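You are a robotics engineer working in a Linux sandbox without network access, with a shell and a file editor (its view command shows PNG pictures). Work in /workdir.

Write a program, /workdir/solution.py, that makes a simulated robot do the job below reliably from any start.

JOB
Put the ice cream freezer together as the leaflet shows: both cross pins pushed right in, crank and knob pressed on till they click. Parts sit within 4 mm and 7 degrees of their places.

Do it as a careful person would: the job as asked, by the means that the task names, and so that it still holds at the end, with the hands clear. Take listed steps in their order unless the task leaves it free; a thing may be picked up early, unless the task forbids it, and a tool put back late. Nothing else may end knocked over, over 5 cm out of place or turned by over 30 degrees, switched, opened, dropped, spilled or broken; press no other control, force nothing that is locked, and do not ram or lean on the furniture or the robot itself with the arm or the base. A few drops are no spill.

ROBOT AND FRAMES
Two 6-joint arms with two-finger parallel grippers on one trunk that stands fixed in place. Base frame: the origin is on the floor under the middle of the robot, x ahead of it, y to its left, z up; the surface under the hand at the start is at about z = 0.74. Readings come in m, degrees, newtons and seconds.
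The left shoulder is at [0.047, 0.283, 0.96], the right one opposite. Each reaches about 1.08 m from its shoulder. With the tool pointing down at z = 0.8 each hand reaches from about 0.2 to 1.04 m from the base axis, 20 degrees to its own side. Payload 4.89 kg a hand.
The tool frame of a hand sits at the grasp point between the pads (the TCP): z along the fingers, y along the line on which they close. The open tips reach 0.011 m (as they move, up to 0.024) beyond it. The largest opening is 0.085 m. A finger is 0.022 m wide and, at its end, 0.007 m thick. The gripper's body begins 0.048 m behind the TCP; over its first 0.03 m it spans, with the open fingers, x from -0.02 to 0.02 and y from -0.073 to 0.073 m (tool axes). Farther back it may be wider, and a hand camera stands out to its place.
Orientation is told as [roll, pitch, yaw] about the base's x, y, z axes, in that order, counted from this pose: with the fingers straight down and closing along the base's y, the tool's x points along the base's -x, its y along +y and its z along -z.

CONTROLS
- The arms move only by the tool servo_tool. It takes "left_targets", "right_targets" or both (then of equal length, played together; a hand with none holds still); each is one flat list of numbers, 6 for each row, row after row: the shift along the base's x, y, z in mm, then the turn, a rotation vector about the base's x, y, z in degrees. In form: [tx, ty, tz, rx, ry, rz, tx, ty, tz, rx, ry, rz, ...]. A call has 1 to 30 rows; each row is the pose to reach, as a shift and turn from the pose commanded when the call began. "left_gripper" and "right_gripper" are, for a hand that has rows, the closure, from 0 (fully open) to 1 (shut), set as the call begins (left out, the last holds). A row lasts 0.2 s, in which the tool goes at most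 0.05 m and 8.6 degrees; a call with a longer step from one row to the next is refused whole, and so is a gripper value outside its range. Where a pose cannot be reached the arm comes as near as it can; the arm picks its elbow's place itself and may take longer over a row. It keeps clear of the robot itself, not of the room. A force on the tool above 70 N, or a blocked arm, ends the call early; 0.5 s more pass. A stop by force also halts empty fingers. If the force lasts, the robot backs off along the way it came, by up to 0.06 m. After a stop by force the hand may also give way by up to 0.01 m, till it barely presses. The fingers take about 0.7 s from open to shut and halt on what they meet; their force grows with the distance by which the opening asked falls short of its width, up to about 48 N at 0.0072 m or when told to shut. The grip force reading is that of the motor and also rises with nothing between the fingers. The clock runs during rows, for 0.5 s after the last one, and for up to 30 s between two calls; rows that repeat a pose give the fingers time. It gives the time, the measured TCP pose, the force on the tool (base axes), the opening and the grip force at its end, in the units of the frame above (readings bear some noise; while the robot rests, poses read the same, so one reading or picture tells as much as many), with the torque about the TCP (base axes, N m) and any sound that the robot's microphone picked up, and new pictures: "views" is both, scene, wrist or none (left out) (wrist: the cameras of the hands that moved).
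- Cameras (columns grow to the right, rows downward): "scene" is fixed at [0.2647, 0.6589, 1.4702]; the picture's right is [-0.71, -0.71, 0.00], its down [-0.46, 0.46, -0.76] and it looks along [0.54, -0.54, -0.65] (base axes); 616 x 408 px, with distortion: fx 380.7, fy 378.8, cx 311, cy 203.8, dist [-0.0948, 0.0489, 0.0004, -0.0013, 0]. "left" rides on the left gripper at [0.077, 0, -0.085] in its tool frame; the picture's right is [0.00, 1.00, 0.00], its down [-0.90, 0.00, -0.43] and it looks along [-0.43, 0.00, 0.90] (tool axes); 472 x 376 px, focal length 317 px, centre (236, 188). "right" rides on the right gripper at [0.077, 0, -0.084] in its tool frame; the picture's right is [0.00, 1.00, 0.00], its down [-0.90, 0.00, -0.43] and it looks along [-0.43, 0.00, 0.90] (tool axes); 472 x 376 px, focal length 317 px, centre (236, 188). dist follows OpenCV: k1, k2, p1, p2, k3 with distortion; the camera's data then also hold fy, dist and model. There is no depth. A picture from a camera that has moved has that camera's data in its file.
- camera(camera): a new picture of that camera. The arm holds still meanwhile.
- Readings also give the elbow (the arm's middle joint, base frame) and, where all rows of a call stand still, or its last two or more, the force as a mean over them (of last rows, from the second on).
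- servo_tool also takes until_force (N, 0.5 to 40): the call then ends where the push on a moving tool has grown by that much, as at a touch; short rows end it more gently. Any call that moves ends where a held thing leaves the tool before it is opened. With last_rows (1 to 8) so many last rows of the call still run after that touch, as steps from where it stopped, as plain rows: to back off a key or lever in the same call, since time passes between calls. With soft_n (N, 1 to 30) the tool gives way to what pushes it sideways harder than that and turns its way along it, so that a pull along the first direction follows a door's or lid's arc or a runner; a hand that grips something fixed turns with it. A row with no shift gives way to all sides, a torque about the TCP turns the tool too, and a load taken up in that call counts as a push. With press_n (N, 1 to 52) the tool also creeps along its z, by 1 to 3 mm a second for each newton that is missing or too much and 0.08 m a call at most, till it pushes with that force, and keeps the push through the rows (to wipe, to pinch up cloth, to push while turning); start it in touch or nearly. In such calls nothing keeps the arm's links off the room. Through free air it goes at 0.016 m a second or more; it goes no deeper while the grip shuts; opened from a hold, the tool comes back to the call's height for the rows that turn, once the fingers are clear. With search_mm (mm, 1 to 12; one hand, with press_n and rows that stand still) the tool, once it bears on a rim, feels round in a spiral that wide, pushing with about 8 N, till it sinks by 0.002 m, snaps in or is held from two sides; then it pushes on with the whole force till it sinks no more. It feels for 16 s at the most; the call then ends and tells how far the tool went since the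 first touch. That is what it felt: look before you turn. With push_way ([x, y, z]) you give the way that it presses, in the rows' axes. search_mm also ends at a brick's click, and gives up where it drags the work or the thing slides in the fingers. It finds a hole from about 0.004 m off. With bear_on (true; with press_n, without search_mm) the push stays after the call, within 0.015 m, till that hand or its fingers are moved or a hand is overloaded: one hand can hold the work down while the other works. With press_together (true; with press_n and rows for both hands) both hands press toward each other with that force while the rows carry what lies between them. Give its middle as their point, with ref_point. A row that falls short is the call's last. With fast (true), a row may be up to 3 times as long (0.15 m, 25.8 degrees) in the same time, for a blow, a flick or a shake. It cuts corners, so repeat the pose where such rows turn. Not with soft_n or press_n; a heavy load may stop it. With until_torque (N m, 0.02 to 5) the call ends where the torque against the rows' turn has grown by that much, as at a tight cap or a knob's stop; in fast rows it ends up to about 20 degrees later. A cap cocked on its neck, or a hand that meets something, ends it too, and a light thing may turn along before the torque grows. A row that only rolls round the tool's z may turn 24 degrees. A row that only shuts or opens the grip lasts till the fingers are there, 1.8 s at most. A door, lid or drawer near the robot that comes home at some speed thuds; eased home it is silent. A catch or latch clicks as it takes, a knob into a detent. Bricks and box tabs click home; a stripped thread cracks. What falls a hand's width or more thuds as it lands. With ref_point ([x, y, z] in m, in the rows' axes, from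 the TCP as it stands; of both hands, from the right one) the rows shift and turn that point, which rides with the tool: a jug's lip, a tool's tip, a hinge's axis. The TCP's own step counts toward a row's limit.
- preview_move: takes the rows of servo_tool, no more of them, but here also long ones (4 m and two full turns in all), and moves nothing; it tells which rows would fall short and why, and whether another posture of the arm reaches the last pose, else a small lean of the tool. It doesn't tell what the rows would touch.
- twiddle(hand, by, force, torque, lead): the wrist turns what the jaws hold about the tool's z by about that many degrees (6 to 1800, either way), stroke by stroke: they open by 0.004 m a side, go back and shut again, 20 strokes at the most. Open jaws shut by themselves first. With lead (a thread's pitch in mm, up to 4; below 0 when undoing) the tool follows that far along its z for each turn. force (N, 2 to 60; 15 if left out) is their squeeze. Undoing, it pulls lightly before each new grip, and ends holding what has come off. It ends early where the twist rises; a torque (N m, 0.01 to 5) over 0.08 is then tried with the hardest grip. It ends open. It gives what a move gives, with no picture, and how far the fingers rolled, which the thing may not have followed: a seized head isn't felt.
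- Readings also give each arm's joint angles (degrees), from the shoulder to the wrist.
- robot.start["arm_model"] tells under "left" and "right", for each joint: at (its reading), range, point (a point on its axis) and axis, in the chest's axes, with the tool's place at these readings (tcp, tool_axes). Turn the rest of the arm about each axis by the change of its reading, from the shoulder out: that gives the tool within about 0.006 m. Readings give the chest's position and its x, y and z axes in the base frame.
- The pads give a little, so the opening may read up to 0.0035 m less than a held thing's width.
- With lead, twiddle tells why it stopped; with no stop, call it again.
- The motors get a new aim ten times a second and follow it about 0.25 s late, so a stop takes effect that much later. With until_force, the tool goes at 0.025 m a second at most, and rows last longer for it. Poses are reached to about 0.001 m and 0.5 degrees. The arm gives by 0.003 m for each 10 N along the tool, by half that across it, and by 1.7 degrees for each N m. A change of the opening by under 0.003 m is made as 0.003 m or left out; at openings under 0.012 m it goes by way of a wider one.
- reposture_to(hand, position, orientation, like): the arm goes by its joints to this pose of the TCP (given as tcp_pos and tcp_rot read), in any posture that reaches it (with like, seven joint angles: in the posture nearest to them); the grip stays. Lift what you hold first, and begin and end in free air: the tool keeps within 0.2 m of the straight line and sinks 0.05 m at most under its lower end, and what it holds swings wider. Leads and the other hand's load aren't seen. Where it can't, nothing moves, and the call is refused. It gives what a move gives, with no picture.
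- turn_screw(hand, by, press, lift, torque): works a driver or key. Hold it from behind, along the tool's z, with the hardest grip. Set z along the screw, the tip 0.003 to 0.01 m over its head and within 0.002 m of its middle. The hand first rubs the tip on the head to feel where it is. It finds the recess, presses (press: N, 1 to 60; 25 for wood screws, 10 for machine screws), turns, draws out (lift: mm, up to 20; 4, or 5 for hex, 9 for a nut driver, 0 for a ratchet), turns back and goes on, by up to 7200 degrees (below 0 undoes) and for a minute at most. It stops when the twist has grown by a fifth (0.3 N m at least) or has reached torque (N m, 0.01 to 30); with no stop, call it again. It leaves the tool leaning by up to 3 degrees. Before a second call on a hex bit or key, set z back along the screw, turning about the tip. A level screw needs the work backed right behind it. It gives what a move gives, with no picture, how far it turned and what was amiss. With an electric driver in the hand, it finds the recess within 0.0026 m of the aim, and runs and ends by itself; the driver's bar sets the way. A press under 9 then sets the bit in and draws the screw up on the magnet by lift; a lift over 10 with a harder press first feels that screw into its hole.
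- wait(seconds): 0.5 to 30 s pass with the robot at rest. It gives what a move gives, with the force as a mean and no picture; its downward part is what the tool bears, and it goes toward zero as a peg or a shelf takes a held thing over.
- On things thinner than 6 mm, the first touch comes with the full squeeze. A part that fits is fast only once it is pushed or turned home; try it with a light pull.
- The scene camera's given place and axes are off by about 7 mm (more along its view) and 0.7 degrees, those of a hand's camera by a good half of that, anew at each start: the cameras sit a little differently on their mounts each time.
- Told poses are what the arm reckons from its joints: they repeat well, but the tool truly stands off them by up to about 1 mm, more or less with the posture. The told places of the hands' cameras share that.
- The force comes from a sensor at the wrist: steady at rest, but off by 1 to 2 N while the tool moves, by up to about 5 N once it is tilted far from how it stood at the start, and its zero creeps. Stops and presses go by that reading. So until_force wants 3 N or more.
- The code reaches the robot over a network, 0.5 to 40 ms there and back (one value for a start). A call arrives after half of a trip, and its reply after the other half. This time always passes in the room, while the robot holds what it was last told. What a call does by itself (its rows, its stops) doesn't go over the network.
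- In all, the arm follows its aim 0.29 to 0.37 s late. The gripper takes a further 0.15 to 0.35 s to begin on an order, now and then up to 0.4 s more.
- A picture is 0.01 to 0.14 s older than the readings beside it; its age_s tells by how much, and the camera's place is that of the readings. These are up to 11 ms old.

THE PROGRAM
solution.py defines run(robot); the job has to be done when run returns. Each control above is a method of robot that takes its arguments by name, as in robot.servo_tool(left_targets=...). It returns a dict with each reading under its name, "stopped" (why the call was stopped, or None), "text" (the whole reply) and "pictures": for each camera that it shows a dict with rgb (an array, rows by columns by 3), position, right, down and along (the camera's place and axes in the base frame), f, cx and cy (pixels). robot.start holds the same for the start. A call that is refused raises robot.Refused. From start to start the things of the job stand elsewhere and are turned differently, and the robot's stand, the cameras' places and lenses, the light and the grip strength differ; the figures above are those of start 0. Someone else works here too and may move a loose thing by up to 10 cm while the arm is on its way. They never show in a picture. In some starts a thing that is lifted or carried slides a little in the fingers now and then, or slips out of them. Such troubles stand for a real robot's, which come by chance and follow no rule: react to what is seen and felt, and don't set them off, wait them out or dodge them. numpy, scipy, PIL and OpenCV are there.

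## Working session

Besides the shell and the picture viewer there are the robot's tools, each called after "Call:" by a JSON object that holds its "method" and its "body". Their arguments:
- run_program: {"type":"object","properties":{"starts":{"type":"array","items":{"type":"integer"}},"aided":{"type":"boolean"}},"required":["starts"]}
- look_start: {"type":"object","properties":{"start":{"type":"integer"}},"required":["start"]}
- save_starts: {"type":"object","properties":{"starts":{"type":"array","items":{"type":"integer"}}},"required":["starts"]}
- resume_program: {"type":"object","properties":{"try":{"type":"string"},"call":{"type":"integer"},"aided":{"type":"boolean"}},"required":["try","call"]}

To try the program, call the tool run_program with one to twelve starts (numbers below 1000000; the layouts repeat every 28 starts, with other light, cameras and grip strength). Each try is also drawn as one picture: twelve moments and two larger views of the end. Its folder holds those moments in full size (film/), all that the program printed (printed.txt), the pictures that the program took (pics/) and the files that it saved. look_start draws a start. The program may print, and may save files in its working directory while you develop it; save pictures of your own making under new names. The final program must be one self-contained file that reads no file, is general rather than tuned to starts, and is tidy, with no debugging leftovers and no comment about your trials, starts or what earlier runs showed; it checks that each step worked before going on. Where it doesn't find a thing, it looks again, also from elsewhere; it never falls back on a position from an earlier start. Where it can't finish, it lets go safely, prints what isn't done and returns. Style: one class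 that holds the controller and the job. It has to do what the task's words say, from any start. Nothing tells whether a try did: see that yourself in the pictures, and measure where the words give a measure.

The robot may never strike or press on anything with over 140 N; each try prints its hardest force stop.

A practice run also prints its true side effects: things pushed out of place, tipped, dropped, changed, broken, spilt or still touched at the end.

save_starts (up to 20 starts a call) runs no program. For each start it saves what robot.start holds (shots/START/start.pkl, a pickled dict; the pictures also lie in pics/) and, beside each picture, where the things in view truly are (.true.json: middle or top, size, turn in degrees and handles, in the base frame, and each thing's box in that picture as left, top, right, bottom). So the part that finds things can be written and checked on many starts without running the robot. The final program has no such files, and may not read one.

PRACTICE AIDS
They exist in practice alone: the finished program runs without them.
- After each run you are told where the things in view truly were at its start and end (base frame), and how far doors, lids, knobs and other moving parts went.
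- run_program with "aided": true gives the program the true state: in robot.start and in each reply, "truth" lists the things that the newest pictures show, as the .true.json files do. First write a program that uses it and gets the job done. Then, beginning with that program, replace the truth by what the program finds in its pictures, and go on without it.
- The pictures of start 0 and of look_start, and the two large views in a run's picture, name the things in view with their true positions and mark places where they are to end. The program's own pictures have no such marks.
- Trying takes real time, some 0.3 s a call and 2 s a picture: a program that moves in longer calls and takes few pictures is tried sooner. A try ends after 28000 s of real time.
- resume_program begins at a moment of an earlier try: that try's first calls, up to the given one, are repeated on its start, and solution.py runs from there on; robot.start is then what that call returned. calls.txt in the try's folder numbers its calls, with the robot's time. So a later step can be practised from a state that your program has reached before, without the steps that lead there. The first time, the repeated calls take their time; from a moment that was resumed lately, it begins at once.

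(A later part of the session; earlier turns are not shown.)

```bash
cd /workdir; wc -l src/*.py; cat build.py; cat dev/wrap.py; cat src/a_head.py src/b_models.py
```

```text
   92 src/a_head.py
  216 src/b_models.py
  327 src/c_vision.py
  173 src/d_plan.py
  368 src/e_job.py
  178 src/f_job.py
  362 src/g_job.py
 1716 total
import glob,sys,re
src=[open(f).read().strip('\n') for f in sorted(glob.glob('/workdir/src/*.py'))]
text=''
for s in src: text+=('' if not text else '\n\n' if s.startswith('    ') else '\n\n\n')+s
text+='\n'
a=dict(x.split('=') for x in sys.argv[2:])
if sys.argv[1]=='dev':
    text+=f"RESUME={a.get('resume') and '/workdir/'+a['resume']!r}\nSTOP={a.get('stop')!r}\n"+open('/workdir/dev/wrap.py').read()
else:
    text=text.replace('    def note(self, *args):\n        pass\n\n','')
    text=re.sub(r'^ *self\.note\(.*\)\n','',text,flags=re.M).replace(', rgb=rgb','')
compile(text,'solution.py','exec'); open('/workdir/solution.py','w').write(text); print(text.count('\n'),'lines')


# ======== DEV WRAPPER ========
import pickle, time, traceback, os
np.set_printoptions(precision=2, suppress=True, linewidth=220)
LOG = open('log.txt', 'w')
def rpy(T): return Rotation.from_matrix(T[:3, :3] @ DOWN[:3, :3].T).as_euler('xyz', degrees=True)
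def fmt(a):
    if isinstance(a, np.ndarray) and a.shape == (4, 4):
        return f'<{a[0,3]*1000:.0f} {a[1,3]*1000:.0f} {a[2,3]*1000:.0f} lean{np.degrees(np.arccos(min(1,abs(a[2,2])))):.0f} yaw{rpy(a)[2]:.0f}>'
    if isinstance(a, np.ndarray): return '[' + ' '.join(f'{x:.1f}' if abs(a).max() > 1 or len(a) > 2 else f'{x:.2f}' for x in a) + ']'
    if isinstance(a, (float, np.floating)): return f'{a:.2f}'
    return str(a)
class Proxy:
    def __init__(s, r, n): s.r = r; s.n = n; s.start = r.start; s.Refused = r.Refused; s.job = None; s.truth = None; s.pics = 0; s.t = 0
    def __getattr__(s, name):
        def call(**k):
            s.job.flush()
            out = getattr(s.r, name)(**k); s.n += 1; h = s.job.hand
            if 'truth' in out and out.get('pictures'): s.truth = out['truth']
            if name != 'camera':
                s.t = out['t']
                rows = len(k.get(h + '_targets', ())) // 6
                opts = {a: b for a, b in k.items() if 'targets' not in a and a != 'push_way'}
                known = ('t', 'stopped', 'text', 'pictures', 'truth', 'stops so far', 'chest position', 'chest axes')
                extra = {a: b for a, b in out.items() if a not in known and not a.startswith(('left_', 'right_'))}
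                extra = {a: b for a, b in extra.items() if 'joints allow' not in a and 'stopped in' not in a}
                o = ' '.join(f"{a.split('_')[-1][0]}{b:.2f}" if isinstance(b, float) else f'{a[0]}{b}' for a, b in opts.items())
                v = lambda x, f: ' '.join(format(q, f) for q in x)
                stop = (out['stopped'] or '').split('):')[-1].split(';')[0].replace(' the force on the tool changed by as much as was asked', 'TOUCH')
                LOG.write(f"   [{s.n}] {h[0]}{rows} {o} p {v(np.array(out[h+'_tcp_pos'])*1000,'.1f')} r {v(out[h+'_tcp_rot'],'.0f')} F {v(out.get(h+'_mean force', out[h+'_wrist_force']),'.0f')} w{out[h+'_width']*1000:.1f} {stop} {extra or ''}\n")
            else: s.pics += 1
            LOG.flush()
            return out
        return call
class Dev(FreezerAssembly):
    def snapshot(s): return {n: (t.pose.copy(), t.fitted, t.lost, t.carrier) for n, t in s.things.items()}
    def flush(s):
        if s.records and 'after' not in s.records[-1]: s.records[-1]['after'] = s.snapshot()
    def note(s, *a): LOG.write(f'{s.robot.n} ' + ' '.join(map(fmt, a)) + '\n'); LOG.flush()
    def look(s, *a, **k):
        v = super().look(*a, **k)
        s.records.append(dict(call=s.robot.n, k=s.robot.pics, hand=v.hand, tool=v.tool, opening=v.opening, told=v.told, mounting=s.mounting[v.hand].copy(),
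                              focal=v.focal, centre=v.centre, before=s.snapshot(), load=s.load and s.load.name, truth=s.robot.truth))
        return v
    def compare(s, *names):
        for name in names:
            t = s.things[name]; c = apply(t.pose, t.shape.corners); c = (c.min(0) + c.max(0)) / 2
            cands = [q for q in s.robot.truth or [] if q['name'].split()[-1] == t.kind]
            if cands:
                q = min(cands, key=lambda q: np.linalg.norm(q['centre'] - c))
                LOG.seek(LOG.tell() - 1); LOG.write(f" | err {fmt((c - q['centre']) * 1000)} y{q['yaw']:.0f} t{q['tilt']} z{q.get('foot_top_z')[0]*1000:.0f}\n")
    def track(s, thing, *a, **k):
        ok = super().track(thing, *a, **k); s.compare(thing.name); return ok
    def measure_load(s, *a, **k):
        r = super().measure_load(*a, **k); s.compare(s.load.name); return r
    def standing_out(s, thing, *a):
        r = super().standing_out(thing, *a); s.compare(thing.name); return r
    skip = None
    def persist(s, step, *a):
        if s.skip is not None and s.skip != a: return
        s.skip = None; s.current = a
        state = {k: v for k, v in vars(s).items() if k not in ('robot', 'reading', 'records', 'things', 'load', 'grasp', 'origin', 'skip')}
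        pickle.dump((state, s.snapshot(), s.robot.n), open(f'state_{s.robot.n}.pkl', 'wb'))
        s.note('=====', step.__name__, *a, 'call', s.robot.n, 'cpu', time.process_time())
        if STOP and STOP in a: raise LookupError('dev stop')
        def logged(*a):
            try: return step(*a)
            except Exception as e:
                s.note('!!!!', repr(e))
                if type(e) not in (RuntimeError, LookupError): traceback.print_exc()
                raise
        return super().persist(logged, *a)
    def take_stock(s):
        if not RESUME: return super().take_stock()
        state, snap, n = pickle.load(open(RESUME, 'rb')); vars(s).update(state); s.robot.n = n
        for name, (T, fitted, lost, carrier) in snap.items():
            s.add(name, T, carrier); vars(s.things[name]).update(fitted=fitted, lost=lost)
        s.skip = state['current']
        s.aim = s.tool
def run(robot):
    p = Proxy(robot, 0); j = Dev(p); p.job = j; j.records = []
    try: j.run()
    finally:
        j.flush(); pickle.dump(j.records, open('records.pkl', 'wb'))
        print(f'calls {p.n} pics {p.pics} t {p.t:.0f} cpu {time.process_time():.0f}')
"""Assembles the ice cream freezer with two arms and their hand cameras.

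Parts are found by matching models of them to the pictures. Every grasp is
chosen so that the part can also be set in its place with it; a part that lies
badly for that is first set down another way. Poses are 4 x 4 matrices in
metres, the models' dimensions are in millimetres and angles are in degrees.
"""
from functools import lru_cache
from itertools import product
from types import SimpleNamespace

import cv2
import numpy as np
from scipy.spatial import cKDTree
from scipy.spatial.transform import Rotation

TABLE = 0.74
UP = np.array([0.0, 0.0, 1.0])
SIDE = {'left': 1, 'right': -1}
MAX_OPENING = 0.0853


# ---------------------------------------------------------------- poses

def unit(v):
    return np.asarray(v, float) / np.linalg.norm(v, axis=-1, keepdims=True)


def sin(angle):
    return np.sin(np.radians(angle))


def cos(angle):
    return np.cos(np.radians(angle))


def pose(position=(0, 0, 0), rotation=np.eye(3)):
    T = np.eye(4)
    T[:3, :3], T[:3, 3] = rotation, position
    return T


def turn(x=0.0, y=0.0, z=0.0):
    """The pose turned by this rotation vector."""
    return pose(rotation=cv2.Rodrigues(np.radians(np.array([x, y, z], float)))[0])


def mm(x=0.0, y=0.0, z=0.0):
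    return pose(np.array([x, y, z]) / 1000)


def inverse(T):
    return pose(-T[:3, 3] @ T[:3, :3], T[:3, :3].T)


def apply(T, points):
    return np.asarray(points) @ T[:3, :3].T + T[:3, 3]


def shifted(T, shift):
    return pose(T[:3, 3] + shift, T[:3, :3])


def difference(T, origin):
    """Shift (mm) and rotation vector, in base axes, that lead from origin to T."""
    spin = Rotation.from_matrix(T[:3, :3] @ origin[:3, :3].T).as_rotvec(degrees=True)
    return np.r_[(T[:3, 3] - origin[:3, 3]) * 1000, spin]


def stepped(T, step):
    """The converse of difference."""
    return pose(T[:3, 3] + step[:3] / 1000, turn(*step[3:])[:3, :3] @ T[:3, :3])


def gap(T, other):
    """Distance (mm) and angle between two poses."""
    return np.linalg.norm(difference(T, other).reshape(2, 3), axis=1)


DOWN = pose(rotation=np.diag([-1.0, 1.0, -1.0]))


def told_pose(reading, hand):
    rotation = Rotation.from_euler('xyz', reading[hand + '_tcp_rot'], degrees=True)
    return pose(reading[hand + '_tcp_pos'], rotation.as_matrix()) @ DOWN


def tool_pose(position, yaw=0.0, tilt=0.0):
    """Fingers down, swung forward by tilt, then turned by yaw."""
    return pose(position) @ turn(z=yaw) @ turn(y=-tilt) @ DOWN


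# ---------------------------------------------------------------- models

RED, BRASS, BEECH, OAK, WALNUT, PAPER, GREY, STEEL, BLACK = range(9)


def lathe(material, profile, sides=32, phase=0.0, at=np.eye(4)):
    """A solid of revolution from a counter-clockwise (radius, height) outline."""
    angles = (np.arange(sides) + phase) * 360 / sides
    corners = np.array([[r * cos(a), r * sin(a), z] for r, z in profile for a in angles])
    faces = [(i + j, i + (j + 1) % sides, i + sides + (j + 1) % sides, i + sides + j)
             for i in range(0, len(corners) - sides, sides) for j in range(sides)]
    return apply(at, corners / 1000)[np.array(faces)], material


def box(material, x, y, z, at=np.eye(4)):
    corners = np.array(list(product(sorted(x), sorted(y), sorted(z))))
    faces = [(0, 1, 3, 2), (4, 6, 7, 5), (0, 4, 5, 1), (2, 3, 7, 6), (0, 2, 6, 4), (1, 5, 7, 3)]
    return apply(at, corners / 1000)[np.array(faces)], material


def twice(*solids):
    """The solids and their copies half a turn round."""
    return list(solids) + [(faces * [-1, -1, 1], material) for faces, material in solids]


def make_shape(solids, rests=(np.eye(4),), period=360, anchor=(0, 0, 0), spacing=0.002):
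    """Edge and surface samples of a model.

    rests: the ways it can lie on a table. period: the turn about z after which
    it looks the same, 0 if round. anchor: a spot in its main material.
    """
    faces = np.concatenate([f for f, _ in solids])
    materials = np.concatenate([[m] * len(f) for f, m in solids])
    normals = unit(np.cross(faces[:, 2] - faces[:, 0], faces[:, 3] - faces[:, 1]))
    shared, edges, surface = {}, [], []
    for i, face in enumerate(faces):
        sides = np.roll(face, -1, 0) - face
        lengths = np.linalg.norm(sides, axis=1)
        for start, side, length in zip(face, sides, lengths):
            key = tuple(sorted(map(tuple, np.round([start, start + side], 6))))
            if length > 1e-6 and shared.setdefault(key, i) != i:
                n = max(1, int(length / spacing))
                edges += [(*(start + side * (k + 0.5) / n), *(side / n), i, shared[key]) for k in range(n)]
        n, m = np.ceil(np.maximum(lengths[:2], lengths[2:]) / (2.5 * spacing)).astype(int)
        for u, v in product((np.arange(n) + 0.5) / n, (np.arange(m) + 0.5) / m):
            surface.append((*(np.array([1 - u, u, u, 1 - u]) * [1 - v, 1 - v, v, v] @ face), i))
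    edges, surface = np.array(edges), np.array(surface)
    between, on_face = edges[:, 6:].astype(int), surface[:, 3].astype(int)
    sharp = np.prod(normals[between], axis=1).sum(1) < 0.85
    corners = np.unique(faces.reshape(-1, 3).round(6), axis=0)
    cloud = np.vstack([edges[sharp, :3], surface[:, :3]])
    cloud = cloud[np.unique((cloud / (1.5 * spacing)).round(), axis=0, return_index=True)[1]]
    middle = (corners.min(0) + corners.max(0)) / 2
    return SimpleNamespace(
        solids=solids, faces=faces, normals=normals, corners=corners, cloud=cloud, middle=middle,
        radius=np.linalg.norm(corners - middle, axis=1).max(),
        edge=edges[:, :3], along=edges[:, 3:6], between=between, sharp=sharp,
        skin=surface[:, :3], skin_normal=normals[on_face], skin_material=materials[on_face],
        rests=[shifted(rest, -UP * apply(rest, corners)[:, 2].min()) for rest in rests],
        period=period, anchor=np.array(anchor) / 1000, material=solids[0][1], sights={})


def tub_solids():
    def wall(z):
        return 77.7 + 11.4 * z / 135.2

    def band(material, low, high):
        outline = [(wall(low), low), (wall(low) + 0.7, low), (wall(high) + 0.7, high), (wall(high), high)]
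        return lathe(material, outline, 16, 0.5)

    staves = [(0, 0), (wall(0), 0), (wall(135.2), 135.2), (wall(135.2) - 10, 135.2), (wall(14) - 10, 14), (0, 14)]
    return [lathe(OAK, staves, 16, 0.5), lathe(STEEL, [(46, 14), (46, 25), (42.5, 25), (42.5, 14)]),
            band(STEEL, 20.6, 34.6), band(STEEL, 101.6, 114.7)] + twice(
        box(STEEL, (77, 99.3), (-20.5, 20.5), (136, 158)), box(STEEL, (99.3, 104), (-20.5, 20.5), (150, 176)),
        box(STEEL, (77, 99.3), (13, 20.5), (158, 176)), box(STEEL, (77, 99.3), (-20.5, -13), (158, 176)),
        box(STEEL, (84.7, 91.7), (20.45, 20.55), (162.8, 169.8)),
        box(STEEL, (84.7, 91.7), (-20.55, -20.45), (162.8, 169.8)),
        box(STEEL, (88, 92.4), (-12, 12), (102, 136)))


def dasher_solids():
    return [lathe(STEEL, [(28.8, 0), (34, 0), (34, 4.5), (28.8, 4.5), (28.8, 0)]),
            lathe(STEEL, [(4.9, 4.5), (4.9, 179), (3.4, 182), (0, 182)], 24),
            box(STEEL, (-28.8, 28.8), (-4.9, 4.9), (0, 4.5)), box(STEEL, (-13, 13), (-3, 3), (68, 79))] + twice(
        box(STEEL, (13, 15.5), (-6.4, 6.4), (60, 84)), box(STEEL, (31, 33.5), (-6.4, 6.4), (60, 84)),
        box(STEEL, (15.5, 31), (4.2, 6.4), (60, 84)), box(STEEL, (15.5, 31), (-6.4, -4.2), (60, 84)))


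@lru_cache(None)
def shape_of(kind):
    upright, lying, inverted = np.eye(4), turn(x=90), turn(x=180)
    if kind == 'tub':
        return make_shape(tub_solids(), period=180, anchor=(0, 0, 100), spacing=0.0025)
    if kind == 'can':
        return make_shape([lathe(GREY, [(39, 116), (36, 116), (36, 4), (0, 4)], 48),
                           lathe(STEEL, [(0, 0), (39, 0), (39, 116), (38.9, 116)], 48)],
                          (upright, lying, inverted), 0, (0, 0, 116))
    if kind == 'dasher':
        return make_shape(dasher_solids(), [upright] + [turn(x=99.7) @ turn(z=a) for a in (0, 30, 60, 120, 150)]
                          + [turn(x=90) @ turn(z=90)], 180, (0, 0, 70))
    if kind == 'paddle':
        return make_shape([box(BEECH, (-7, 7), (-3, 3), (0, 100))], (lying, turn(y=90), upright), 180, (0, 0, 50))
    if kind == 'paddle ends':
        return make_shape([box(BEECH, (-6.7, 6.7), (-2.7, 2.7), z) for z in ((0, 0.5), (99.5, 100))], spacing=0.001)
    if kind == 'lid':
        outline = [(0, 0), (42.5, 0), (42.5, 12.5), (14.8, 12.5), (14.8, 32), (7.2, 32), (5.3, 30), (5.3, 12)]
        return make_shape([lathe(STEEL, outline, 48)], (upright, inverted), 0, (0, 0, 12))
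    if kind == 'frame':
        hub = lathe(RED, [(0, 0), (23.9, 0), (23.9, 24), (7.4, 24), (5.3, 22), (5.3, 1)])
        return make_shape([hub] + twice(box(RED, (21.4, 99), (-10.7, 10.7), (0, 15.5)),
                                        box(RED, (84.4, 91.9), (-10.75, 10.75), (4.3, 11.7))),
                          (upright, inverted, turn(y=7.7) @ lying), 180, (0, 0, 16))
    if kind == 'pin':
        return make_shape([lathe(BRASS, [(0, -20), (9, -20), (9, 0), (0, 0)], 8, 0.5),
                           lathe(STEEL, [(2.7, 0), (2.7, 34.6), (0.9, 38), (0, 38)], 16)],
                          (lying, upright), 45, (0, 0, -10))
    if kind == 'crank':
        hub = [(5.2, 15), (5.2, 1.5), (6.7, 0), (12.7, 0), (12.7, 20), (8, 24), (0, 24)]
        return make_shape([lathe(RED, hub), box(RED, (11.2, 56.7), (-6, 6), (0.2, 8.6)),
                           lathe(RED, [(0, 0), (11, 0), (11, 9), (0, 9)], 24, at=mm(x=66)),
                           lathe(STEEL, [(3.8, 9), (3.8, 33), (0, 33)], 16, at=mm(x=66))],
                          (upright, turn(y=1.5) @ lying, turn(y=1.5) @ turn(x=-90)), anchor=(0, 0, 10))
    if kind == 'knob':
        outline = [(4.2, 15), (4.2, 1.2), (5.4, 0), (11.2, 0), (11.2, 24.5), (14, 33.7), (12.3, 41), (5.6, 45), (0, 45)]
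        return make_shape([lathe(BEECH, outline, 24)], (turn(x=84.8), upright), 0, (0, 0, 25))
    if kind == 'holder':
        return make_shape([box(WALNUT, (-29.5, 29.5), (-50, 50), (0, 14))]
                          + twice(box(WALNUT, (-12.6, 12.6), (19.5, 36.5), (14, 35.5))), period=180, anchor=(0, 0, 14))
    if kind == 'leaflet':
        return make_shape([box(PAPER, (-210, 210), (0, 3), (0, 305), turn(x=-30))],
                          anchor=(0, 25, 43), spacing=0.005)
    raise KeyError(kind)


def levelled(shape, T, floor):
    """The nearest pose in which the shape rests on a level floor."""
    up = max((rest[2, :3] for rest in shape.rests), key=T[2, :3].dot)
    T = stepped(T, np.r_[0, 0, 0, np.degrees(np.cross(T[:3, :3] @ up, UP))])
    return shifted(T, UP * (floor - apply(T, shape.corners)[:, 2].min()))


def fingertip(opening):
    """How far the fingertips reach beyond the TCP at this opening."""
    return np.sqrt(0.0575 ** 2 - (opening / 2 - 0.0057) ** 2) - 0.033


@lru_cache(None)
def hand_boxes(opening_mm):
    """The hand in its tool frame as (x, y, z spans, pose); the two pads come first."""
    def link(start, end, half_width):
        dy, dz = np.subtract(end, start)
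        return ((-half_width, half_width), (-6, 6), (-6, np.hypot(dy, dz) + 6),
                mm(0, *start) @ turn(x=-np.degrees(np.arctan2(dy, dz))))

    inner, tip, level = opening_mm / 2, 1000 * fingertip(opening_mm / 1000), np.eye(4)
    drive = 46 * (1 - opening_mm / 85.4) - 11
    knuckle, wrist = (30.6 + 32 * cos(drive), -83.5 + 32 * sin(drive)), (inner + 7.5, tip - 44.5)
    heel = (inner + 25.5, tip - 51)
    finger = [((-11, 11), (inner, inner + 7.5), (tip - 37.5, tip), level),
              ((-8, 8), (inner + 7, inner + 14), (tip - 40, tip - 7), level),
              link(wrist, heel, 14), link((13.2, -77.5), wrist, 19.5), link(knuckle, heel, 14),
              link((30.6, -83.5), knuckle, 7)]
    body = [((-20, 20), (-36, 36), (-90, -65), level), ((-36, 36), (-43, 43), (-115, -88), level),
            ((-39, 39), (-39, 39), (-200, -105), level), ((-56, -30), (-21, 21), (-126, -80), level),
            ((-15, 15), (-15, 15), (-28, 2), mm(77, 0, -85) @ turn(y=-25.5)),
            ((30, 90), (-8, 8), (-128, -100), level)]
    return [(x, y, z, side @ at) for x, y, z, at in finger for side in (level, turn(z=180))] + body


def pad_edges(opening):
    """The finger pads' edges that stand out against the table, in the tool frame."""
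    inner, tip = 500 * opening + 0.15, 1000 * fingertip(opening)
    lines = [((-11, inner, tip - 28), (-11, inner, tip - 5)), ((-7, inner, tip - 0.5), (7, inner, tip - 0.5)),
             ((10, inner + 1.5, tip - 2), (10, inner + 5.5, tip - 2))]
    points = np.array([np.linspace(*line, 12) * [1, side, 1] for line in lines for side in (1, -1)]) / 1000
    return SimpleNamespace(edge=points.reshape(-1, 3), along=np.gradient(points, axis=1).reshape(-1, 3))


def hidden(shape, eye, points):
    """Which points the shape hides from the eye, all in the shape's own frame."""
    rays, faces = points - eye, shape.faces - eye
    depth = (faces[:, 0] * shape.normals).sum(1)
    front = depth < 0
    faces, reach = faces[front], 1 - 0.0006 / np.linalg.norm(rays, axis=1, keepdims=True)
    covered = rays * reach @ shape.normals[front].T < depth[front]
    for wall in np.cross(faces, np.roll(faces, -1, 1)).transpose(1, 0, 2):
        covered &= rays @ wall.T <= 1e-14
    return covered.any(1)


def in_sight(shape, eye):
    """Visible edge samples, which of them are outline, and some visible surface samples."""
    facing = np.einsum('ij,ikj->ik', shape.edge - eye, shape.normals[shape.between]) < 0
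    outline = facing[:, 0] != facing[:, 1]
    edge = np.flatnonzero(outline | shape.sharp & facing[:, 0])
    edge = edge[~hidden(shape, eye, shape.edge[edge])]
    skin = thinned(np.flatnonzero((unit(eye - shape.skin) * shape.skin_normal).sum(1) > 0.3), 200)
    return edge, outline[edge], skin[~hidden(shape, eye, shape.skin[skin])]


def roughly_in_sight(shape, eye):
    """As in_sight, but remembered for similar viewpoints."""
    offset = eye - shape.middle
    key = (*np.round(unit(offset) * 6), round(2 * np.log(np.linalg.norm(offset))))
    if key not in shape.sights:
        shape.sights[key] = in_sight(shape, eye)
    return shape.sights[key]


def thinned(items, count):
    """At most count of the items, evenly scattered."""
    if len(items) <= count:
        return items
    return items[(np.arange(count) * 0.618034 % 1 * len(items)).astype(int)]
```

```bash
cd /workdir; cat src/e_job.py
```

```text
# ---------------------------------------------------------------- the job

ORDER = ('can', 'dasher', 'paddle 1', 'paddle 2', 'lid', 'frame', 'pin 1', 'pin 2', 'crank', 'knob')
SURVEY = ((0.60, 0.45, 1.08, 0, 10), (0.58, 0.27, 1.04, -20, 15), (0.60, 0.08, 1.08, 0, 10),
          (0.76, 0.02, 1.05, 70, 0), (0.78, 0.45, 1.05, -75, 0))
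SECOND_SURVEY = ((0.70, 0.35, 1.10, 30, 10), (0.75, 0.10, 1.08, -40, 5), (0.55, 0.0, 1.12, 20, 15),
                 (0.80, 0.30, 1.04, 110, 0), (0.65, 0.60, 1.10, -40, 5))
FOUND, SEEN = 0.55, 0.42
BACK, LIFT = 60, 0.03

# How far (mm, degrees) a fit may stray: on the table, in a seat, under closing fingers, sliding in them.
LOOSE = np.array([10, 10, 0.2, 0.2, 0.2, 10])
SEATED = np.array([1, 1, 0.2, 0.1, 0.1, 3])
GRIPPED = np.array([1.5, 0.2, 0.2, 0.3, 0.3, 3])
SLID = np.array([1, 0.3, 4, 1, 1, 2])

# For each part, in mm out of its seat: where it hovers, is aimed, is steered to and is far enough in to let go.
FITTINGS = {'can': (150, 60, -2, 4), 'dasher': (145, 122, -2, 4), 'paddle': (135, 87, 48, 62), 'lid': (108, 86, -2, 4),
            'frame': (72, 50, -2, 4), 'pin': (50, 42, -2, 3), 'crank': (48, 25, -1, 8), 'knob': (52, 30, -1, 8)}
GOES_ON = {'dasher': 'can', 'paddle': 'dasher', 'lid': 'dasher', 'frame': 'dasher', 'crank': 'frame', 'knob': 'crank'}
TURNS_FREELY, CLICKS = ('dasher', 'crank'), ('crank', 'knob')


def grid(x, y, step):
    return np.array(list(product(np.arange(*x, step), np.arange(*y, step))))


class FreezerAssembly:
    """The controller and the job.

    A step that goes wrong raises RuntimeError and is tried afresh; LookupError ends the job.
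    """

    def __init__(self, robot):
        self.robot = robot
        self.reading = robot.start
        self.lens = {hand: inverse(told_pose(robot.start, hand)) @ camera_pose(robot.start['pictures'][hand])
                     for hand in SIDE}
        self.mounting = {hand: np.eye(4) for hand in SIDE}
        self.hand = 'right'
        self.aim = self.tool
        self.load = self.in_hand = self.grasp = self.origin = None
        self.things = {}
        self.table = None
        self.chance = np.random.default_rng(0)
        self.setbacks = 0
        self.clicked = False

    # ---- moving

    @property
    def tool(self):
        return told_pose(self.reading, self.hand)

    @property
    def opening(self):
        return float(np.clip(self.reading[self.hand + '_width'], 0, MAX_OPENING))

    def listen(self, reply):
        self.clicked |= 'snap' in reply.get('heard', '')
        return reply

    def play(self, poses, opening=None, **options):
        """Runs the poses as rows. Returns whether a touch that was asked for ended them."""
        while poses:
            rows = [difference(T, self.aim) for T in poses[:30]]
            count = next((k for k, row in enumerate(rows) if np.linalg.norm(row[3:]) > 160), len(rows))
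            call = {self.hand + '_targets': np.ravel(rows[:count]).tolist(), **options}
            if opening is not None:
                call[self.hand + '_gripper'] = float(np.clip(1 - opening / MAX_OPENING, 0, 1))
            self.reading = self.listen(self.robot.servo_tool(**call))
            stop = self.reading['stopped'] or ''
            error = difference(self.tool, poses[count - 1])
            if any('out of reach' in key for key in self.reading) and np.linalg.norm(error[:3]) > 3:
                stop += ' the arm fell short'
            astray = stop or {'soft_n', 'press_n'} & set(options) or (gap(self.tool, poses[count - 1]) > (1.5, 1)).any()
            self.aim = stepped(poses[count - 1], error if astray else 0.2 * error)
            if self.load:
                self.load.pose = self.tool @ self.in_hand
            if 'as was asked' in stop:
                return True
            if 'left the tool' in stop and self.load:
                self.check_hold()
            elif stop and 'left the tool' not in stop:
                raise RuntimeError(stop.strip())
            poses, opening = line(self.aim, poses[-1]) if stop else poses[count:], None
        return False

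    def go(self, *targets, step=0.02, **options):
        stops = [self.aim, *targets]
        return self.play([T for a, b in zip(stops, stops[1:]) for T in line(a, b, step)] + stops[-1:], **options)

    def set_fingers(self, opening):
        self.play([self.aim] * 4, opening)

    def others(self, *these):
        return [thing for thing in self.things.values() if all(thing is not this for this in these) and not thing.lost]

    @staticmethod
    def cloud(things):
        return np.vstack([np.zeros((0, 3))] + [apply(thing.pose, thing.shape.cloud) for thing in things])

    def route(self, target, opening):
        """The lowest clear way up, across and down to the target, leg by leg."""
        start, hand = self.aim, self.hand
        cloud = self.cloud(self.others(self.load))
        pivot = apply(self.in_hand, self.load.shape.middle) if self.load else np.zeros(3)
        step = 0.045 if not self.load else 0.015 if self.load.name == 'tub' else 0.03
        if self.load:
            tree, load = cKDTree(cloud), apply(self.in_hand, thinned(self.load.shape.cloud, 1500))

        def room(T):
            nearest = min(hand_clearance(T, opening, cloud), arm_clearance(hand, T, cloud), headroom(T, opening))
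            if self.load:
                points = apply(T, load)
                nearest = min(nearest, points[:, 2].min() - TABLE, tree.query(points, distance_upper_bound=ROOMY)[0].min())
            return nearest

        def margin(T):
            if np.linalg.norm((T - start)[:3, 3]) < 0.025 and ends[0][1] < 0.001:
                return -1
            return min(0.015, *(max(0.0005, least) + 0.2 * np.linalg.norm((T - end)[:2, 3]) for end, least in ends))

        ends = [(T, 0.7 * room(T) - 0.001) for T in (start, target)]
        heights = [apply(T, pivot)[2] for T in (start, target)]
        far = np.linalg.norm((target - start)[:2, 3]) > 0.06
        lowest = max(*heights, TABLE + 0.24 if far and not self.load else 0)
        for rise, detour in product((0, 0.02, 0.04, 0.07, 0.1, 0.14, 0.2), (False, True)):
            stops = [within_reach(hand, shifted(T, UP * (lowest + rise - z))) for T, z in zip((start, target), heights)]
            if detour:
                middle = (stops[0] + stops[1])[:3, 3] / 2
                stops.insert(1, within_reach(hand, tool_pose(middle)))
            stops = [start, *stops, target]
            legs = [(a, sweep(hand, a, b, pivot, step)) for a, b in zip(stops, stops[1:]) if gap(a, b).max() > 0.1]
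            if any(leg is None for _, leg in legs) or (detour and self.load and rise < 0.1):
                continue
            legs = [list(zip([first] + leg, leg + leg[-1:])) for first, leg in legs]
            if all(room(T) >= margin(T) for leg in legs for a, b in leg for T in line(a, b, 0.02)):
                return [[T for a, b in leg for T in line(a, b, 0.048, 8.2)] for leg in legs]
        raise RuntimeError('no clear way there')

    def travel(self, target, opening=None):
        """Goes to the target on a clear way, feeling for anything unforeseen on the way down."""
        legs = self.route(target, max(self.opening, opening or 0)) or [[target]]
        top = legs[-2][-1] if len(legs) > 1 else self.aim
        shift = (target - top)[:3, 3]
        descent = legs.pop() if -shift[2] > max(0.01, np.linalg.norm(shift[:2])) and target[2, 3] < TABLE + 0.3 else []
        self.play(sum(legs, []), opening)
        if self.play(descent, opening, until_force=12):
            self.go(top)
            self.review([self.look()])
            raise RuntimeError('something was in the way')

    def park(self):
        self.travel(tool_pose((0.42, 0.6 * SIDE[self.hand], 1.12)), MAX_OPENING)

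    def use(self, hand):
        if hand != self.hand:
            self.park()
            self.hand = hand
            self.aim = self.tool

    # ---- looking

    def look(self):
        picture = self.listen(self.robot.camera(camera=self.hand))['pictures'][self.hand]
        view = make_view(picture, self.hand, camera_pose(picture) @ inverse(self.lens[self.hand]), self.opening)
        mount(view, self.mounting[self.hand])
        return view

    def survey(self, stations):
        views = []
        for hand in sorted(SIDE, key=lambda name: name != self.hand):
            self.use(hand)
            for x, y, z, yaw, tilt in stations:
                self.travel(tool_pose((x, y * SIDE[hand], z), yaw * SIDE[hand], tilt), MAX_OPENING)
                views.append(self.look())
        return views

    def viewpoints(self, point, distance, count):
        """Poses of the working hand from which its camera sees the point, from different sides."""
        cloud, options = self.cloud(self.others()), []
        for yaw, tilt, away in product(range(-150, 151, 25), (-15, 0, 15, 30), (distance, 0.8 * distance)):
            tool = tool_pose((0, 0, 0), yaw, tilt)
            eye = np.array([0.077, 0, -0.085])
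            tool = shifted(tool, point - apply(tool, eye + away * np.array([-sin(29), 0, cos(29)])))
            cost = strain(self.hand, tool) + 2 * (away < distance)
            if np.isfinite(cost):
                options.append((cost, yaw, tool, apply(tool, eye)))
        chosen, yaws = [], []
        for blocked, (_, yaw, tool, eye) in product((False, True), sorted(options, key=lambda o: o[0])):
            if len(chosen) == count or any(abs(yaw - other) < 60 for other in yaws):
                continue
            screens = [thing for thing in self.others() if thing.kind in ('tub', 'can', 'leaflet')]
            if blocked or not any(hidden(thing.shape, *apply(inverse(thing.pose), [eye, point])[:, None])[0]
                                  for thing in screens):
                if min(hand_clearance(tool, MAX_OPENING, cloud), arm_clearance(self.hand, tool, cloud)) > 0.02:
                    chosen.append(tool)
                    yaws.append(yaw)
        return chosen

    def look_at(self, point, distance, count):
        if not self.viewpoints(point, distance, 1):
            self.use('left' if self.hand == 'right' else 'right')
        views = []
        for tool in self.viewpoints(point, distance, count):
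            self.travel(tool, MAX_OPENING)
            views.append(self.look())
        return views

    def map_table(self, views):
        """Finds the table top: points on it, each with its distance from the edge."""
        cells = grid((0.3, 1.4), (-1, 1), 0.005)
        votes = 0
        for view in views:
            spots = pixel(view, project(view, np.c_[cells, np.full(len(cells), TABLE)]))
            votes = votes + view.free[spots] * (view.colours[-1][spots] - 0.45)
        mask = (votes > 0).reshape(-1, len(np.unique(cells[:, 1]))).astype(np.uint8)
        mask = cv2.morphologyEx(mask, cv2.MORPH_OPEN, np.ones((7, 7), np.uint8))
        outlines = cv2.findContours(mask, cv2.RETR_EXTERNAL, cv2.CHAIN_APPROX_SIMPLE)[0]
        if not outlines:
            raise LookupError('the table is not in sight')
        hull = cv2.convexHull(np.vstack([o for o in outlines if len(outlines) == 1 or cv2.contourArea(o) > 400]))
        mask = cv2.fillConvexPoly(np.zeros_like(mask), hull, 1)
        inset = cv2.distanceTransform(mask, cv2.DIST_L2, 5).ravel() * 0.005
        self.table = SimpleNamespace(spots=cells[inset > 0], inset=inset[inset > 0])

    def add(self, name, T, carrier=None):
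        """Notes a thing; carrier names what it stands in, if that is not the table."""
        kind = name.split()[0]
        self.things[name] = SimpleNamespace(name=name, kind=kind, shape=shape_of(kind), pose=T, carrier=carrier,
                                            fitted=False, lost=False)

    def recalibrate(self, views, reaches):
        parts = [thing for thing in self.things.values() if thing.kind not in ('leaflet', 'paddle')]
        for hand in SIDE:
            own = [view for view in views if view.hand == hand]
            self.mounting[hand] = calibrate(own, parts, self.mounting[hand], reaches)
            for view in own:
                mount(view, self.mounting[hand])
        for thing in parts:
            self.relocate(thing, fit(thing.shape, thing.pose, views, self.others(thing)))

    def discover(self, names, views, least):
        for name in names:
            if name in self.things:
                continue
            shape = shape_of(name.split()[0])
            rests = shape.rests if name in CLICKS else shape.rests[:1]
            score, T = search(shape, rests, self.table.spots, views, self.others())
            if score > least:
                self.add(name, T)
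            if score > least and name == 'holder':
                self.add('paddle 1', T @ mm(0, -28, 14), name)
                self.add('paddle 2', T @ mm(0, 28, 14), name)

    def take_stock(self):
        """Calibrates the cameras and finds the table and all that is on it."""
        large, small = ('tub', 'leaflet', 'can', 'lid', 'frame', 'holder', 'dasher'), ('crank', 'pin 1', 'pin 2', 'knob')
        self.use('left')
        views = self.survey(SURVEY)
        for hand in SIDE:
            self.mounting[hand] = rough_mounting([view for view in views if view.hand == hand])
        self.recalibrate(views, (6, 4))
        self.map_table(views)
        self.discover(large, views, 0.45)
        self.recalibrate(views, (6, 4, 2.5))
        self.discover(small, views, FOUND)
        if any(name not in self.things for name in large + small):
            second = self.survey(SECOND_SURVEY)
            self.discover(large + small, second, FOUND)
            views += second
            self.discover(large + small, views, 0.4)
        self.recalibrate(views, (4, 2.5))
        missing = [name for name in large + small if name not in self.things]
        if missing:
            raise LookupError('not found: ' + ', '.join(missing))
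        self.find_label(views)

    def find_label(self, views):
        """Turns the tub's model so that its -y side is the labelled one."""
        tub = self.things['tub']
        patch = np.array([[r * cos(a), r * sin(a), z] for a in range(-106, -73, 4)
                          for z in range(52, 82, 4) for r in [78.5 + z * 0.0843]]) / 1000
        votes = 0.0
        for view, (side, sign) in product(views, ((np.eye(4), 1), (turn(z=180), -1))):
            points = apply(tub.pose @ side, patch)
            facing = unit(view.camera[:3, 3] - points.mean(0)) @ -(tub.pose @ side)[:3, 1]
            seen = unobstructed(view, points, self.others(tub)) & (facing > 0.3)
            votes += sign * facing * (seen * (0.6 - view.colours[OAK][pixel(view, project(view, points))])).mean()
        if votes < 0:
            tub.pose = tub.pose @ turn(z=180)
        self.note('label', votes)

    def riders(self, thing):
        """What stands in or on a thing, and on that in turn."""
        return [rider for other in self.things.values() if other.carrier == thing.name
                for rider in [other] + self.riders(other)]

    def relocate(self, thing, T):
        """Notes a thing's new pose; what it carries goes along."""
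        for rider in self.riders(thing):
            rider.pose = T @ inverse(thing.pose) @ rider.pose
        thing.pose, thing.lost = T, False

    def track(self, thing, views, reaches=(9, 5, 2.5)):
        """Refines a thing's pose. Returns whether the pictures show it about there."""
        shape, others = thing.shape, self.others(thing)
        if thing.fitted:
            T, spread = fit(shape, thing.pose, views, others, SEATED, reaches=reaches[1:]), SEATED
        else:
            prior = levelled(shape, thing.pose, TABLE + 0.014 * bool(thing.carrier))
            T, spread = fit(shape, thing.pose, views, others, LOOSE, reaches=reaches, prior=prior), LOOSE
        if thing.kind in TURNS_FREELY and (thing.fitted or shape.period == 180):
            trials = [((T @ turn(z=angle))[:3, :3], apply(T, [shape.anchor])) for angle in range(-90, 90, 6)]
            T = better_match(shape, T, trials, views, others, spread)
        score, amount = agreement(shape, T, views, others)
        self.note('track', thing.name, score, amount, difference(T, thing.pose))
        if amount < 0.1 or score < SEEN:
            return False
        self.relocate(thing, T)
        return True

    def seek(self, thing, views, radius, least=FOUND):
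        """Searches the pictures for a thing near where it last was, lying any way on the table."""
        spots = self.table.spots
        spots = spots[np.linalg.norm(spots - apply(thing.pose, thing.shape.anchor)[:2], axis=1) < radius]
        riders = self.riders(thing)
        score, T = search(thing.shape, thing.shape.rests, spots, views, self.others(thing, *riders))
        self.note('seek', thing.name, score, T)
        if score < (0.6 * least if riders else least):
            return False
        if thing.shape.period == 180 and T[:3, 0] @ thing.pose[:3, 0] < 0:
            T = T @ turn(z=180)
        self.relocate(thing, T)
        thing.carrier, thing.fitted = None, False
        return not riders or self.track(thing, views)

    def follow(self, thing, views):
        """Like track, for a thing that may have been pushed some way."""
        return (self.track(thing, views) or self.track(thing, views, (20, 14, 9, 5, 2.5))
                or self.seek(thing, views, 0.14))

    def review(self, views, *excepted):
        """Follows loose things that the pictures show to have been moved. Returns whether there were any."""
        moved = False
        for thing in self.others(self.load, self.things['leaflet'], *excepted):
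            if not thing.carrier:
                score, amount = agreement(thing.shape, thing.pose, views, self.others(thing))
                if score < 0.35 and amount > (0.15 if thing.kind == 'tub' else 0.5):
                    before = thing.pose
                    thing.lost = not self.follow(thing, views)
                    moved |= thing.lost or gap(thing.pose, before)[0] > 8
        return moved

    def locate(self, thing):
        """Finds a thing that is not where it was, first nearby, then anywhere on the table."""
        thing.lost = True
        views = self.look_at(np.r_[apply(thing.pose, thing.shape.middle)[:2], TABLE + 0.02], 0.38, 2)
        self.review(views, thing)
        if self.seek(thing, views, 0.25) or not thing.fitted and self.track(thing, views):
            return
        for stations, least in ((SURVEY, FOUND), (SECOND_SURVEY, 0.48)):
            views = self.survey(stations)
            self.review(views, thing)
            if self.seek(thing, views, 2, least):
                return
        raise LookupError(f'the {thing.name} is nowhere in sight')
```

```bash
cd /workdir; cat src/f_job.py
```

```text
    def note(self, *args):
        pass

    # ---- planning

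    def seat(self, thing):
        """The pose in which a part belongs, and the direction in which it comes out."""
        tub, can, dasher, frame, crank = (self.things[name].pose for name in ('tub', 'can', 'dasher', 'frame', 'crank'))
        side = -1 if thing.name.endswith('1') else 1
        shaft = apply(dasher, [0, 0, 0.18])

        def on_axis(point, height):
            return pose((*point[:2], tub[2, 3] + height / 1000), tub[:3, :3])

        if thing.kind == 'pin':
            return tub @ mm(88.2 * side, -20.5, 166.3) @ turn(x=-90), -tub[:3, 1]
        return {'can': tub @ mm(z=14), 'dasher': on_axis(can[:3, 3], 18), 'paddle': dasher @ mm(23.2 * side, 0, 5),
                'lid': on_axis((shaft + can[:3, 3]) / 2, 122), 'frame': on_axis((shaft + tub[:3, 3]) / 2, 158),
                'crank': on_axis((shaft + frame[:3, 3]) / 2, 182.5), 'knob': crank @ mm(66, 0, 9)}[thing.kind], UP

    @staticmethod
    def twins(thing):
        """The turns that leave a part looking the same."""
        turns = [turn(z=angle) for angle in range(0, 360, thing.shape.period or 15)]
        return turns + [T @ mm(z=100) @ turn(x=180) for T in turns if thing.kind == 'paddle']

    def stands(self, thing, keep_clear=()):
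        """Ways to set a thing down on free spots of the table, each with a cost."""
        shape = thing.shape
        spots, inset = self.table.spots[::3], self.table.inset[::3]
        reach = min(shape.radius, 0.108) if thing.kind == 'tub' else shape.radius
        cloud = self.cloud(self.others(thing) + list(keep_clear))
        room = cKDTree(cloud[:, :2]).query(spots)[0] - reach
        tall = cKDTree(cloud[cloud[:, 2] > TABLE + 0.06, :2]).query(spots)[0] - reach
        costs = (4 * np.linalg.norm(spots - thing.pose[:2, 3], axis=1) + 8 * abs(spots[:, 0] - 0.73) + 2 * abs(spots[:, 1])
                 + 1.5 * ramp(room, 0.05, 0.01) + 2 * ramp(tall, 0.12, 0.02) + ramp(inset - reach, 0.06, 0.01))
        costs[(room < 0.012) | (inset < min(reach, 0.085) + 0.015)] = np.inf
        stands = []
        for _ in range(8):
            best = costs.argmin()
            if np.isinf(costs[best]):
                break
            for rest, yaw in product(self.rests_for(thing), range(0, 360, 30)):
                T = turn(z=yaw) @ rest
                stands.append((shifted(T, np.r_[spots[best] - apply(T, shape.middle)[:2], TABLE]), costs[best]))
            costs[np.linalg.norm(spots - spots[best], axis=1) < 0.09] = np.inf
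        return stands

    def rests_for(self, thing):
        """The ways in which a thing may be set down: as it lies now, or the right way up."""
        now = max(thing.shape.rests, key=lambda rest: rest[2, :3] @ thing.pose[2, :3])
        rests = [now, thing.shape.rests[1 if thing.kind == 'knob' else 0]]
        if thing.kind == 'can' and now[2, 2] < -0.5:
            rests.append(thing.shape.rests[1])
        if thing.kind == 'paddle':
            return thing.shape.rests[:1]
        return rests[1:] if rests[0] is rests[1] else rests

    def crowding(self, thing, T, hand, grasp, way, cloud):
        """A cost for how near the hand comes to other things when it takes or leaves the part there."""
        tool = T @ grasp.pose
        if way is None:
            poses = [(tool @ mm(z=-back), grasp.opening) for back in np.linspace(0, BACK, 4)]
            poses.append((shifted(tool, UP * LIFT), grasp.width))
        else:
            free, _, short, _ = np.maximum(0, FITTINGS[thing.kind])
            poses = [(shifted(tool, way * short / 1000) @ mm(z=-back), self.release_opening(grasp))
                     for back in np.linspace(0, BACK, 5)]
            poses += [(shifted(tool, way * out / 1000), grasp.width) for out in np.linspace(short, free, 5)]
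        need, least = 0.003 if way is None else 0.001, ROOMY
        for place, opening in poses:
            least = min(least, hand_clearance(place, opening, cloud))
            if least < need:
                return np.inf
        if min(arm_clearance(hand, poses[k][0], cloud) for k in (0, 3)) < 0.005:
            return np.inf
        return 3 * ramp(least, 0.012, need) ** 2

    @staticmethod
    def release_opening(grasp):
        return min(MAX_OPENING, grasp.width + (0.004 if grasp.width == 0.014 else 0.008))

    def plan(self, thing, goals, way=None, stands=(), limit=np.inf):
        """The cheapest way to one of the goals, setting the part down on stands between if need be.

        Goals and stands are (pose, cost). Returns the first move: hand, grasp, target and whether that is a goal.
        """
        grasps, hands = grasps_of(thing.kind), list(SIDE)
        states = [thing.pose] + [T for T, _ in (*goals, *stands)]
        ends, stops = slice(1, 1 + len(goals)), slice(1 + len(goals), None)
        ways = [None] + [way] * len(goals) + [None] * len(stands)
        tools = np.array(states)[:, None] @ np.array([grasp.pose for grasp in grasps])
        widths = np.array([grasp.width for grasp in grasps])
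        costs = np.full((len(states), len(hands), len(grasps)), np.inf)
        for s, width in product(range(len(states)), np.unique(widths)):
            usable = np.flatnonzero((widths == width) & (tools[s, :, 2, 2] < -0.3))
            usable = usable[headroom(tools[s, usable], width) > 0.001]
            here, out = tools[s, usable], tools[s, usable]
            out[:, :3, 3] += UP * LIFT if ways[s] is None else way * FITTINGS[thing.kind][0] / 1000
            for h, hand in enumerate(hands):
                costs[s, h, usable] = np.max([strain(hand, T) for T in (here, out, here @ mm(z=-BACK))], 0)
        costs[0] += [grasp.cost for grasp in grasps] + self.chance.uniform(0, 0.5 * self.setbacks, costs[0].shape)
        costs[0, hands.index(self.hand)] -= 0.3
        costs[stops] += [grasp.cost / 2 for grasp in grasps]
        costs[ends] += np.reshape([cost for _, cost in goals], (-1, 1, 1))
        costs[ends, :, [way is not None and not grasp.final for grasp in grasps]] = np.inf
        costs = costs.reshape(len(states), -1)
        prints = tools[..., :3, :].reshape(len(states), len(grasps), 12) @ np.sqrt(np.arange(2, 14)) + widths
        prints = np.hstack([prints + 10 * h for h in range(len(hands))]) + [[20 * (w is None)] for w in ways]
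        tolls = np.array([4 + cost for _, cost in stands])
        unchecked = np.isfinite(costs)
        clouds = [self.cloud(self.others(thing))] * len(states)
        if thing.kind == 'paddle' and way is not None:
            clouds[ends] = [self.cloud(self.others(thing, self.things['dasher']))] * len(goals)
        while True:
            levels = [(costs[ends].min(0), costs[ends].argmin(0) + 1, None)]
            for _ in range(3 if len(stands) else 0):
                onward = costs[stops] + levels[-1][0]
                via = costs[stops] + (onward.min(1) + tolls)[:, None]
                levels.append((via.min(0), via.argmin(0) + stops.start, onward.argmin(1)))
            totals = costs[0] + np.array([level[0] for level in levels])
            depth, choice = np.unravel_index(totals.argmin(), totals.shape)
            if not totals[depth, choice] < limit:
                return None
            steps, state = [], 0
            for _, targets, onward in levels[depth::-1]:
                steps += [(state, choice), (targets[choice], choice)]
                state = targets[choice]
                choice = None if onward is None else onward[state - stops.start]
            if not any(unchecked[step] for step in steps):
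                h, g = divmod(steps[0][1], len(grasps))
                self.note('plan', thing.name, depth, totals.min(), hands[h], tools[0, g], tools[steps[1][0], g])
                return SimpleNamespace(hand=hands[h], grasp=grasps[g], target=states[steps[1][0]], last=depth == 0)
            for state, choice in steps:
                h, g = divmod(choice, len(grasps))
                if not suits(grasps[g], thing.shape):
                    costs[:, g::len(grasps)] = np.inf
                elif unchecked[state, choice]:
                    same = abs(prints - prints[state, choice]) < 1e-7
                    costs[same] += self.crowding(thing, states[state], hands[h], grasps[g], ways[state], clouds[state])
                    unchecked[same] = False

    def next_move(self, thing, goals, way=None):
        return self.plan(thing, goals, way, limit=6) or self.plan(thing, goals, way, self.stands(thing))

    def poke(self, thing, spot, way, shift=np.zeros(3)):
        """The hand and pose with which the shut fingertips bear on a spot of a thing, against the way."""
        cloud, options = self.cloud(self.others(thing)), []
        for hand, yaw, tilt in product(SIDE, range(-180, 180, 15), range(-45, 46, 15)):
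            tool = tool_pose(spot, yaw, tilt)
            edge = -11 * np.sign(np.round(tool[:3, 0] @ way, 3))
            tool = tool @ mm(-edge, 0, -1000 * fingertip(0))
            poses = [tool, shifted(tool, way * 0.02), shifted(tool, UP * 0.03), shifted(tool, shift)]
            cost = strain(hand, np.array(poses)).max() + (hand != self.hand) + 10 * abs(tool[:3, 1] @ way)
            options.append((cost, len(options), hand, poses))
        for cost, _, hand, poses in sorted(options):
            if np.isfinite(cost) and all(min(hand_clearance(T, 0, cloud), arm_clearance(hand, T, cloud),
                                             headroom(T, 0)) > 0.002 for T in poses):
                return hand, poses[0]
        raise RuntimeError(f'the fingers cannot get at the {thing.name}')

    def work_site(self):
        """Where the tub should stand, label toward the robot, and what is in the way there."""
        tub = self.things['tub']
        places = np.vstack([grid((0.70, 0.83), (-0.16, 0.161), 0.01), tub.pose[:2, 3]])
        costs = ((places[:, 0] - 0.735) / 0.04) ** 2 + (places[:, 1] / 0.07) ** 2
        costs[self.table.inset[cKDTree(self.table.spots).query(places)[1]] < 0.1] = np.inf
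        gaps = {}
        for thing in self.others(tub):
            tree = cKDTree(self.cloud([thing])[:, :2])
            gaps[thing.name] = room = np.min([tree.query(places + [0, y])[0] - r
                                              for y, r in ((0, 0.09), (0.088, 0.026), (-0.088, 0.026))], 0)
            fixed = thing.kind in ('leaflet', 'holder', 'paddle')
            costs += np.where(room < 0.025, 1000 if fixed else 3, 2.5 * ramp(room, 0.09, 0.025))
        stays = tub.pose[1, 0] < -cos(12) and costs[-1] < costs.min() + 1 and min(g[-1] for g in gaps.values()) >= 0.025
        best = -1 if stays else costs[:-1].argmin()
        site = tub.pose if stays else pose((*places[best], TABLE)) @ turn(z=-90)
        return site, [self.things[name] for name, room in gaps.items() if room[best] < 0.025]
```

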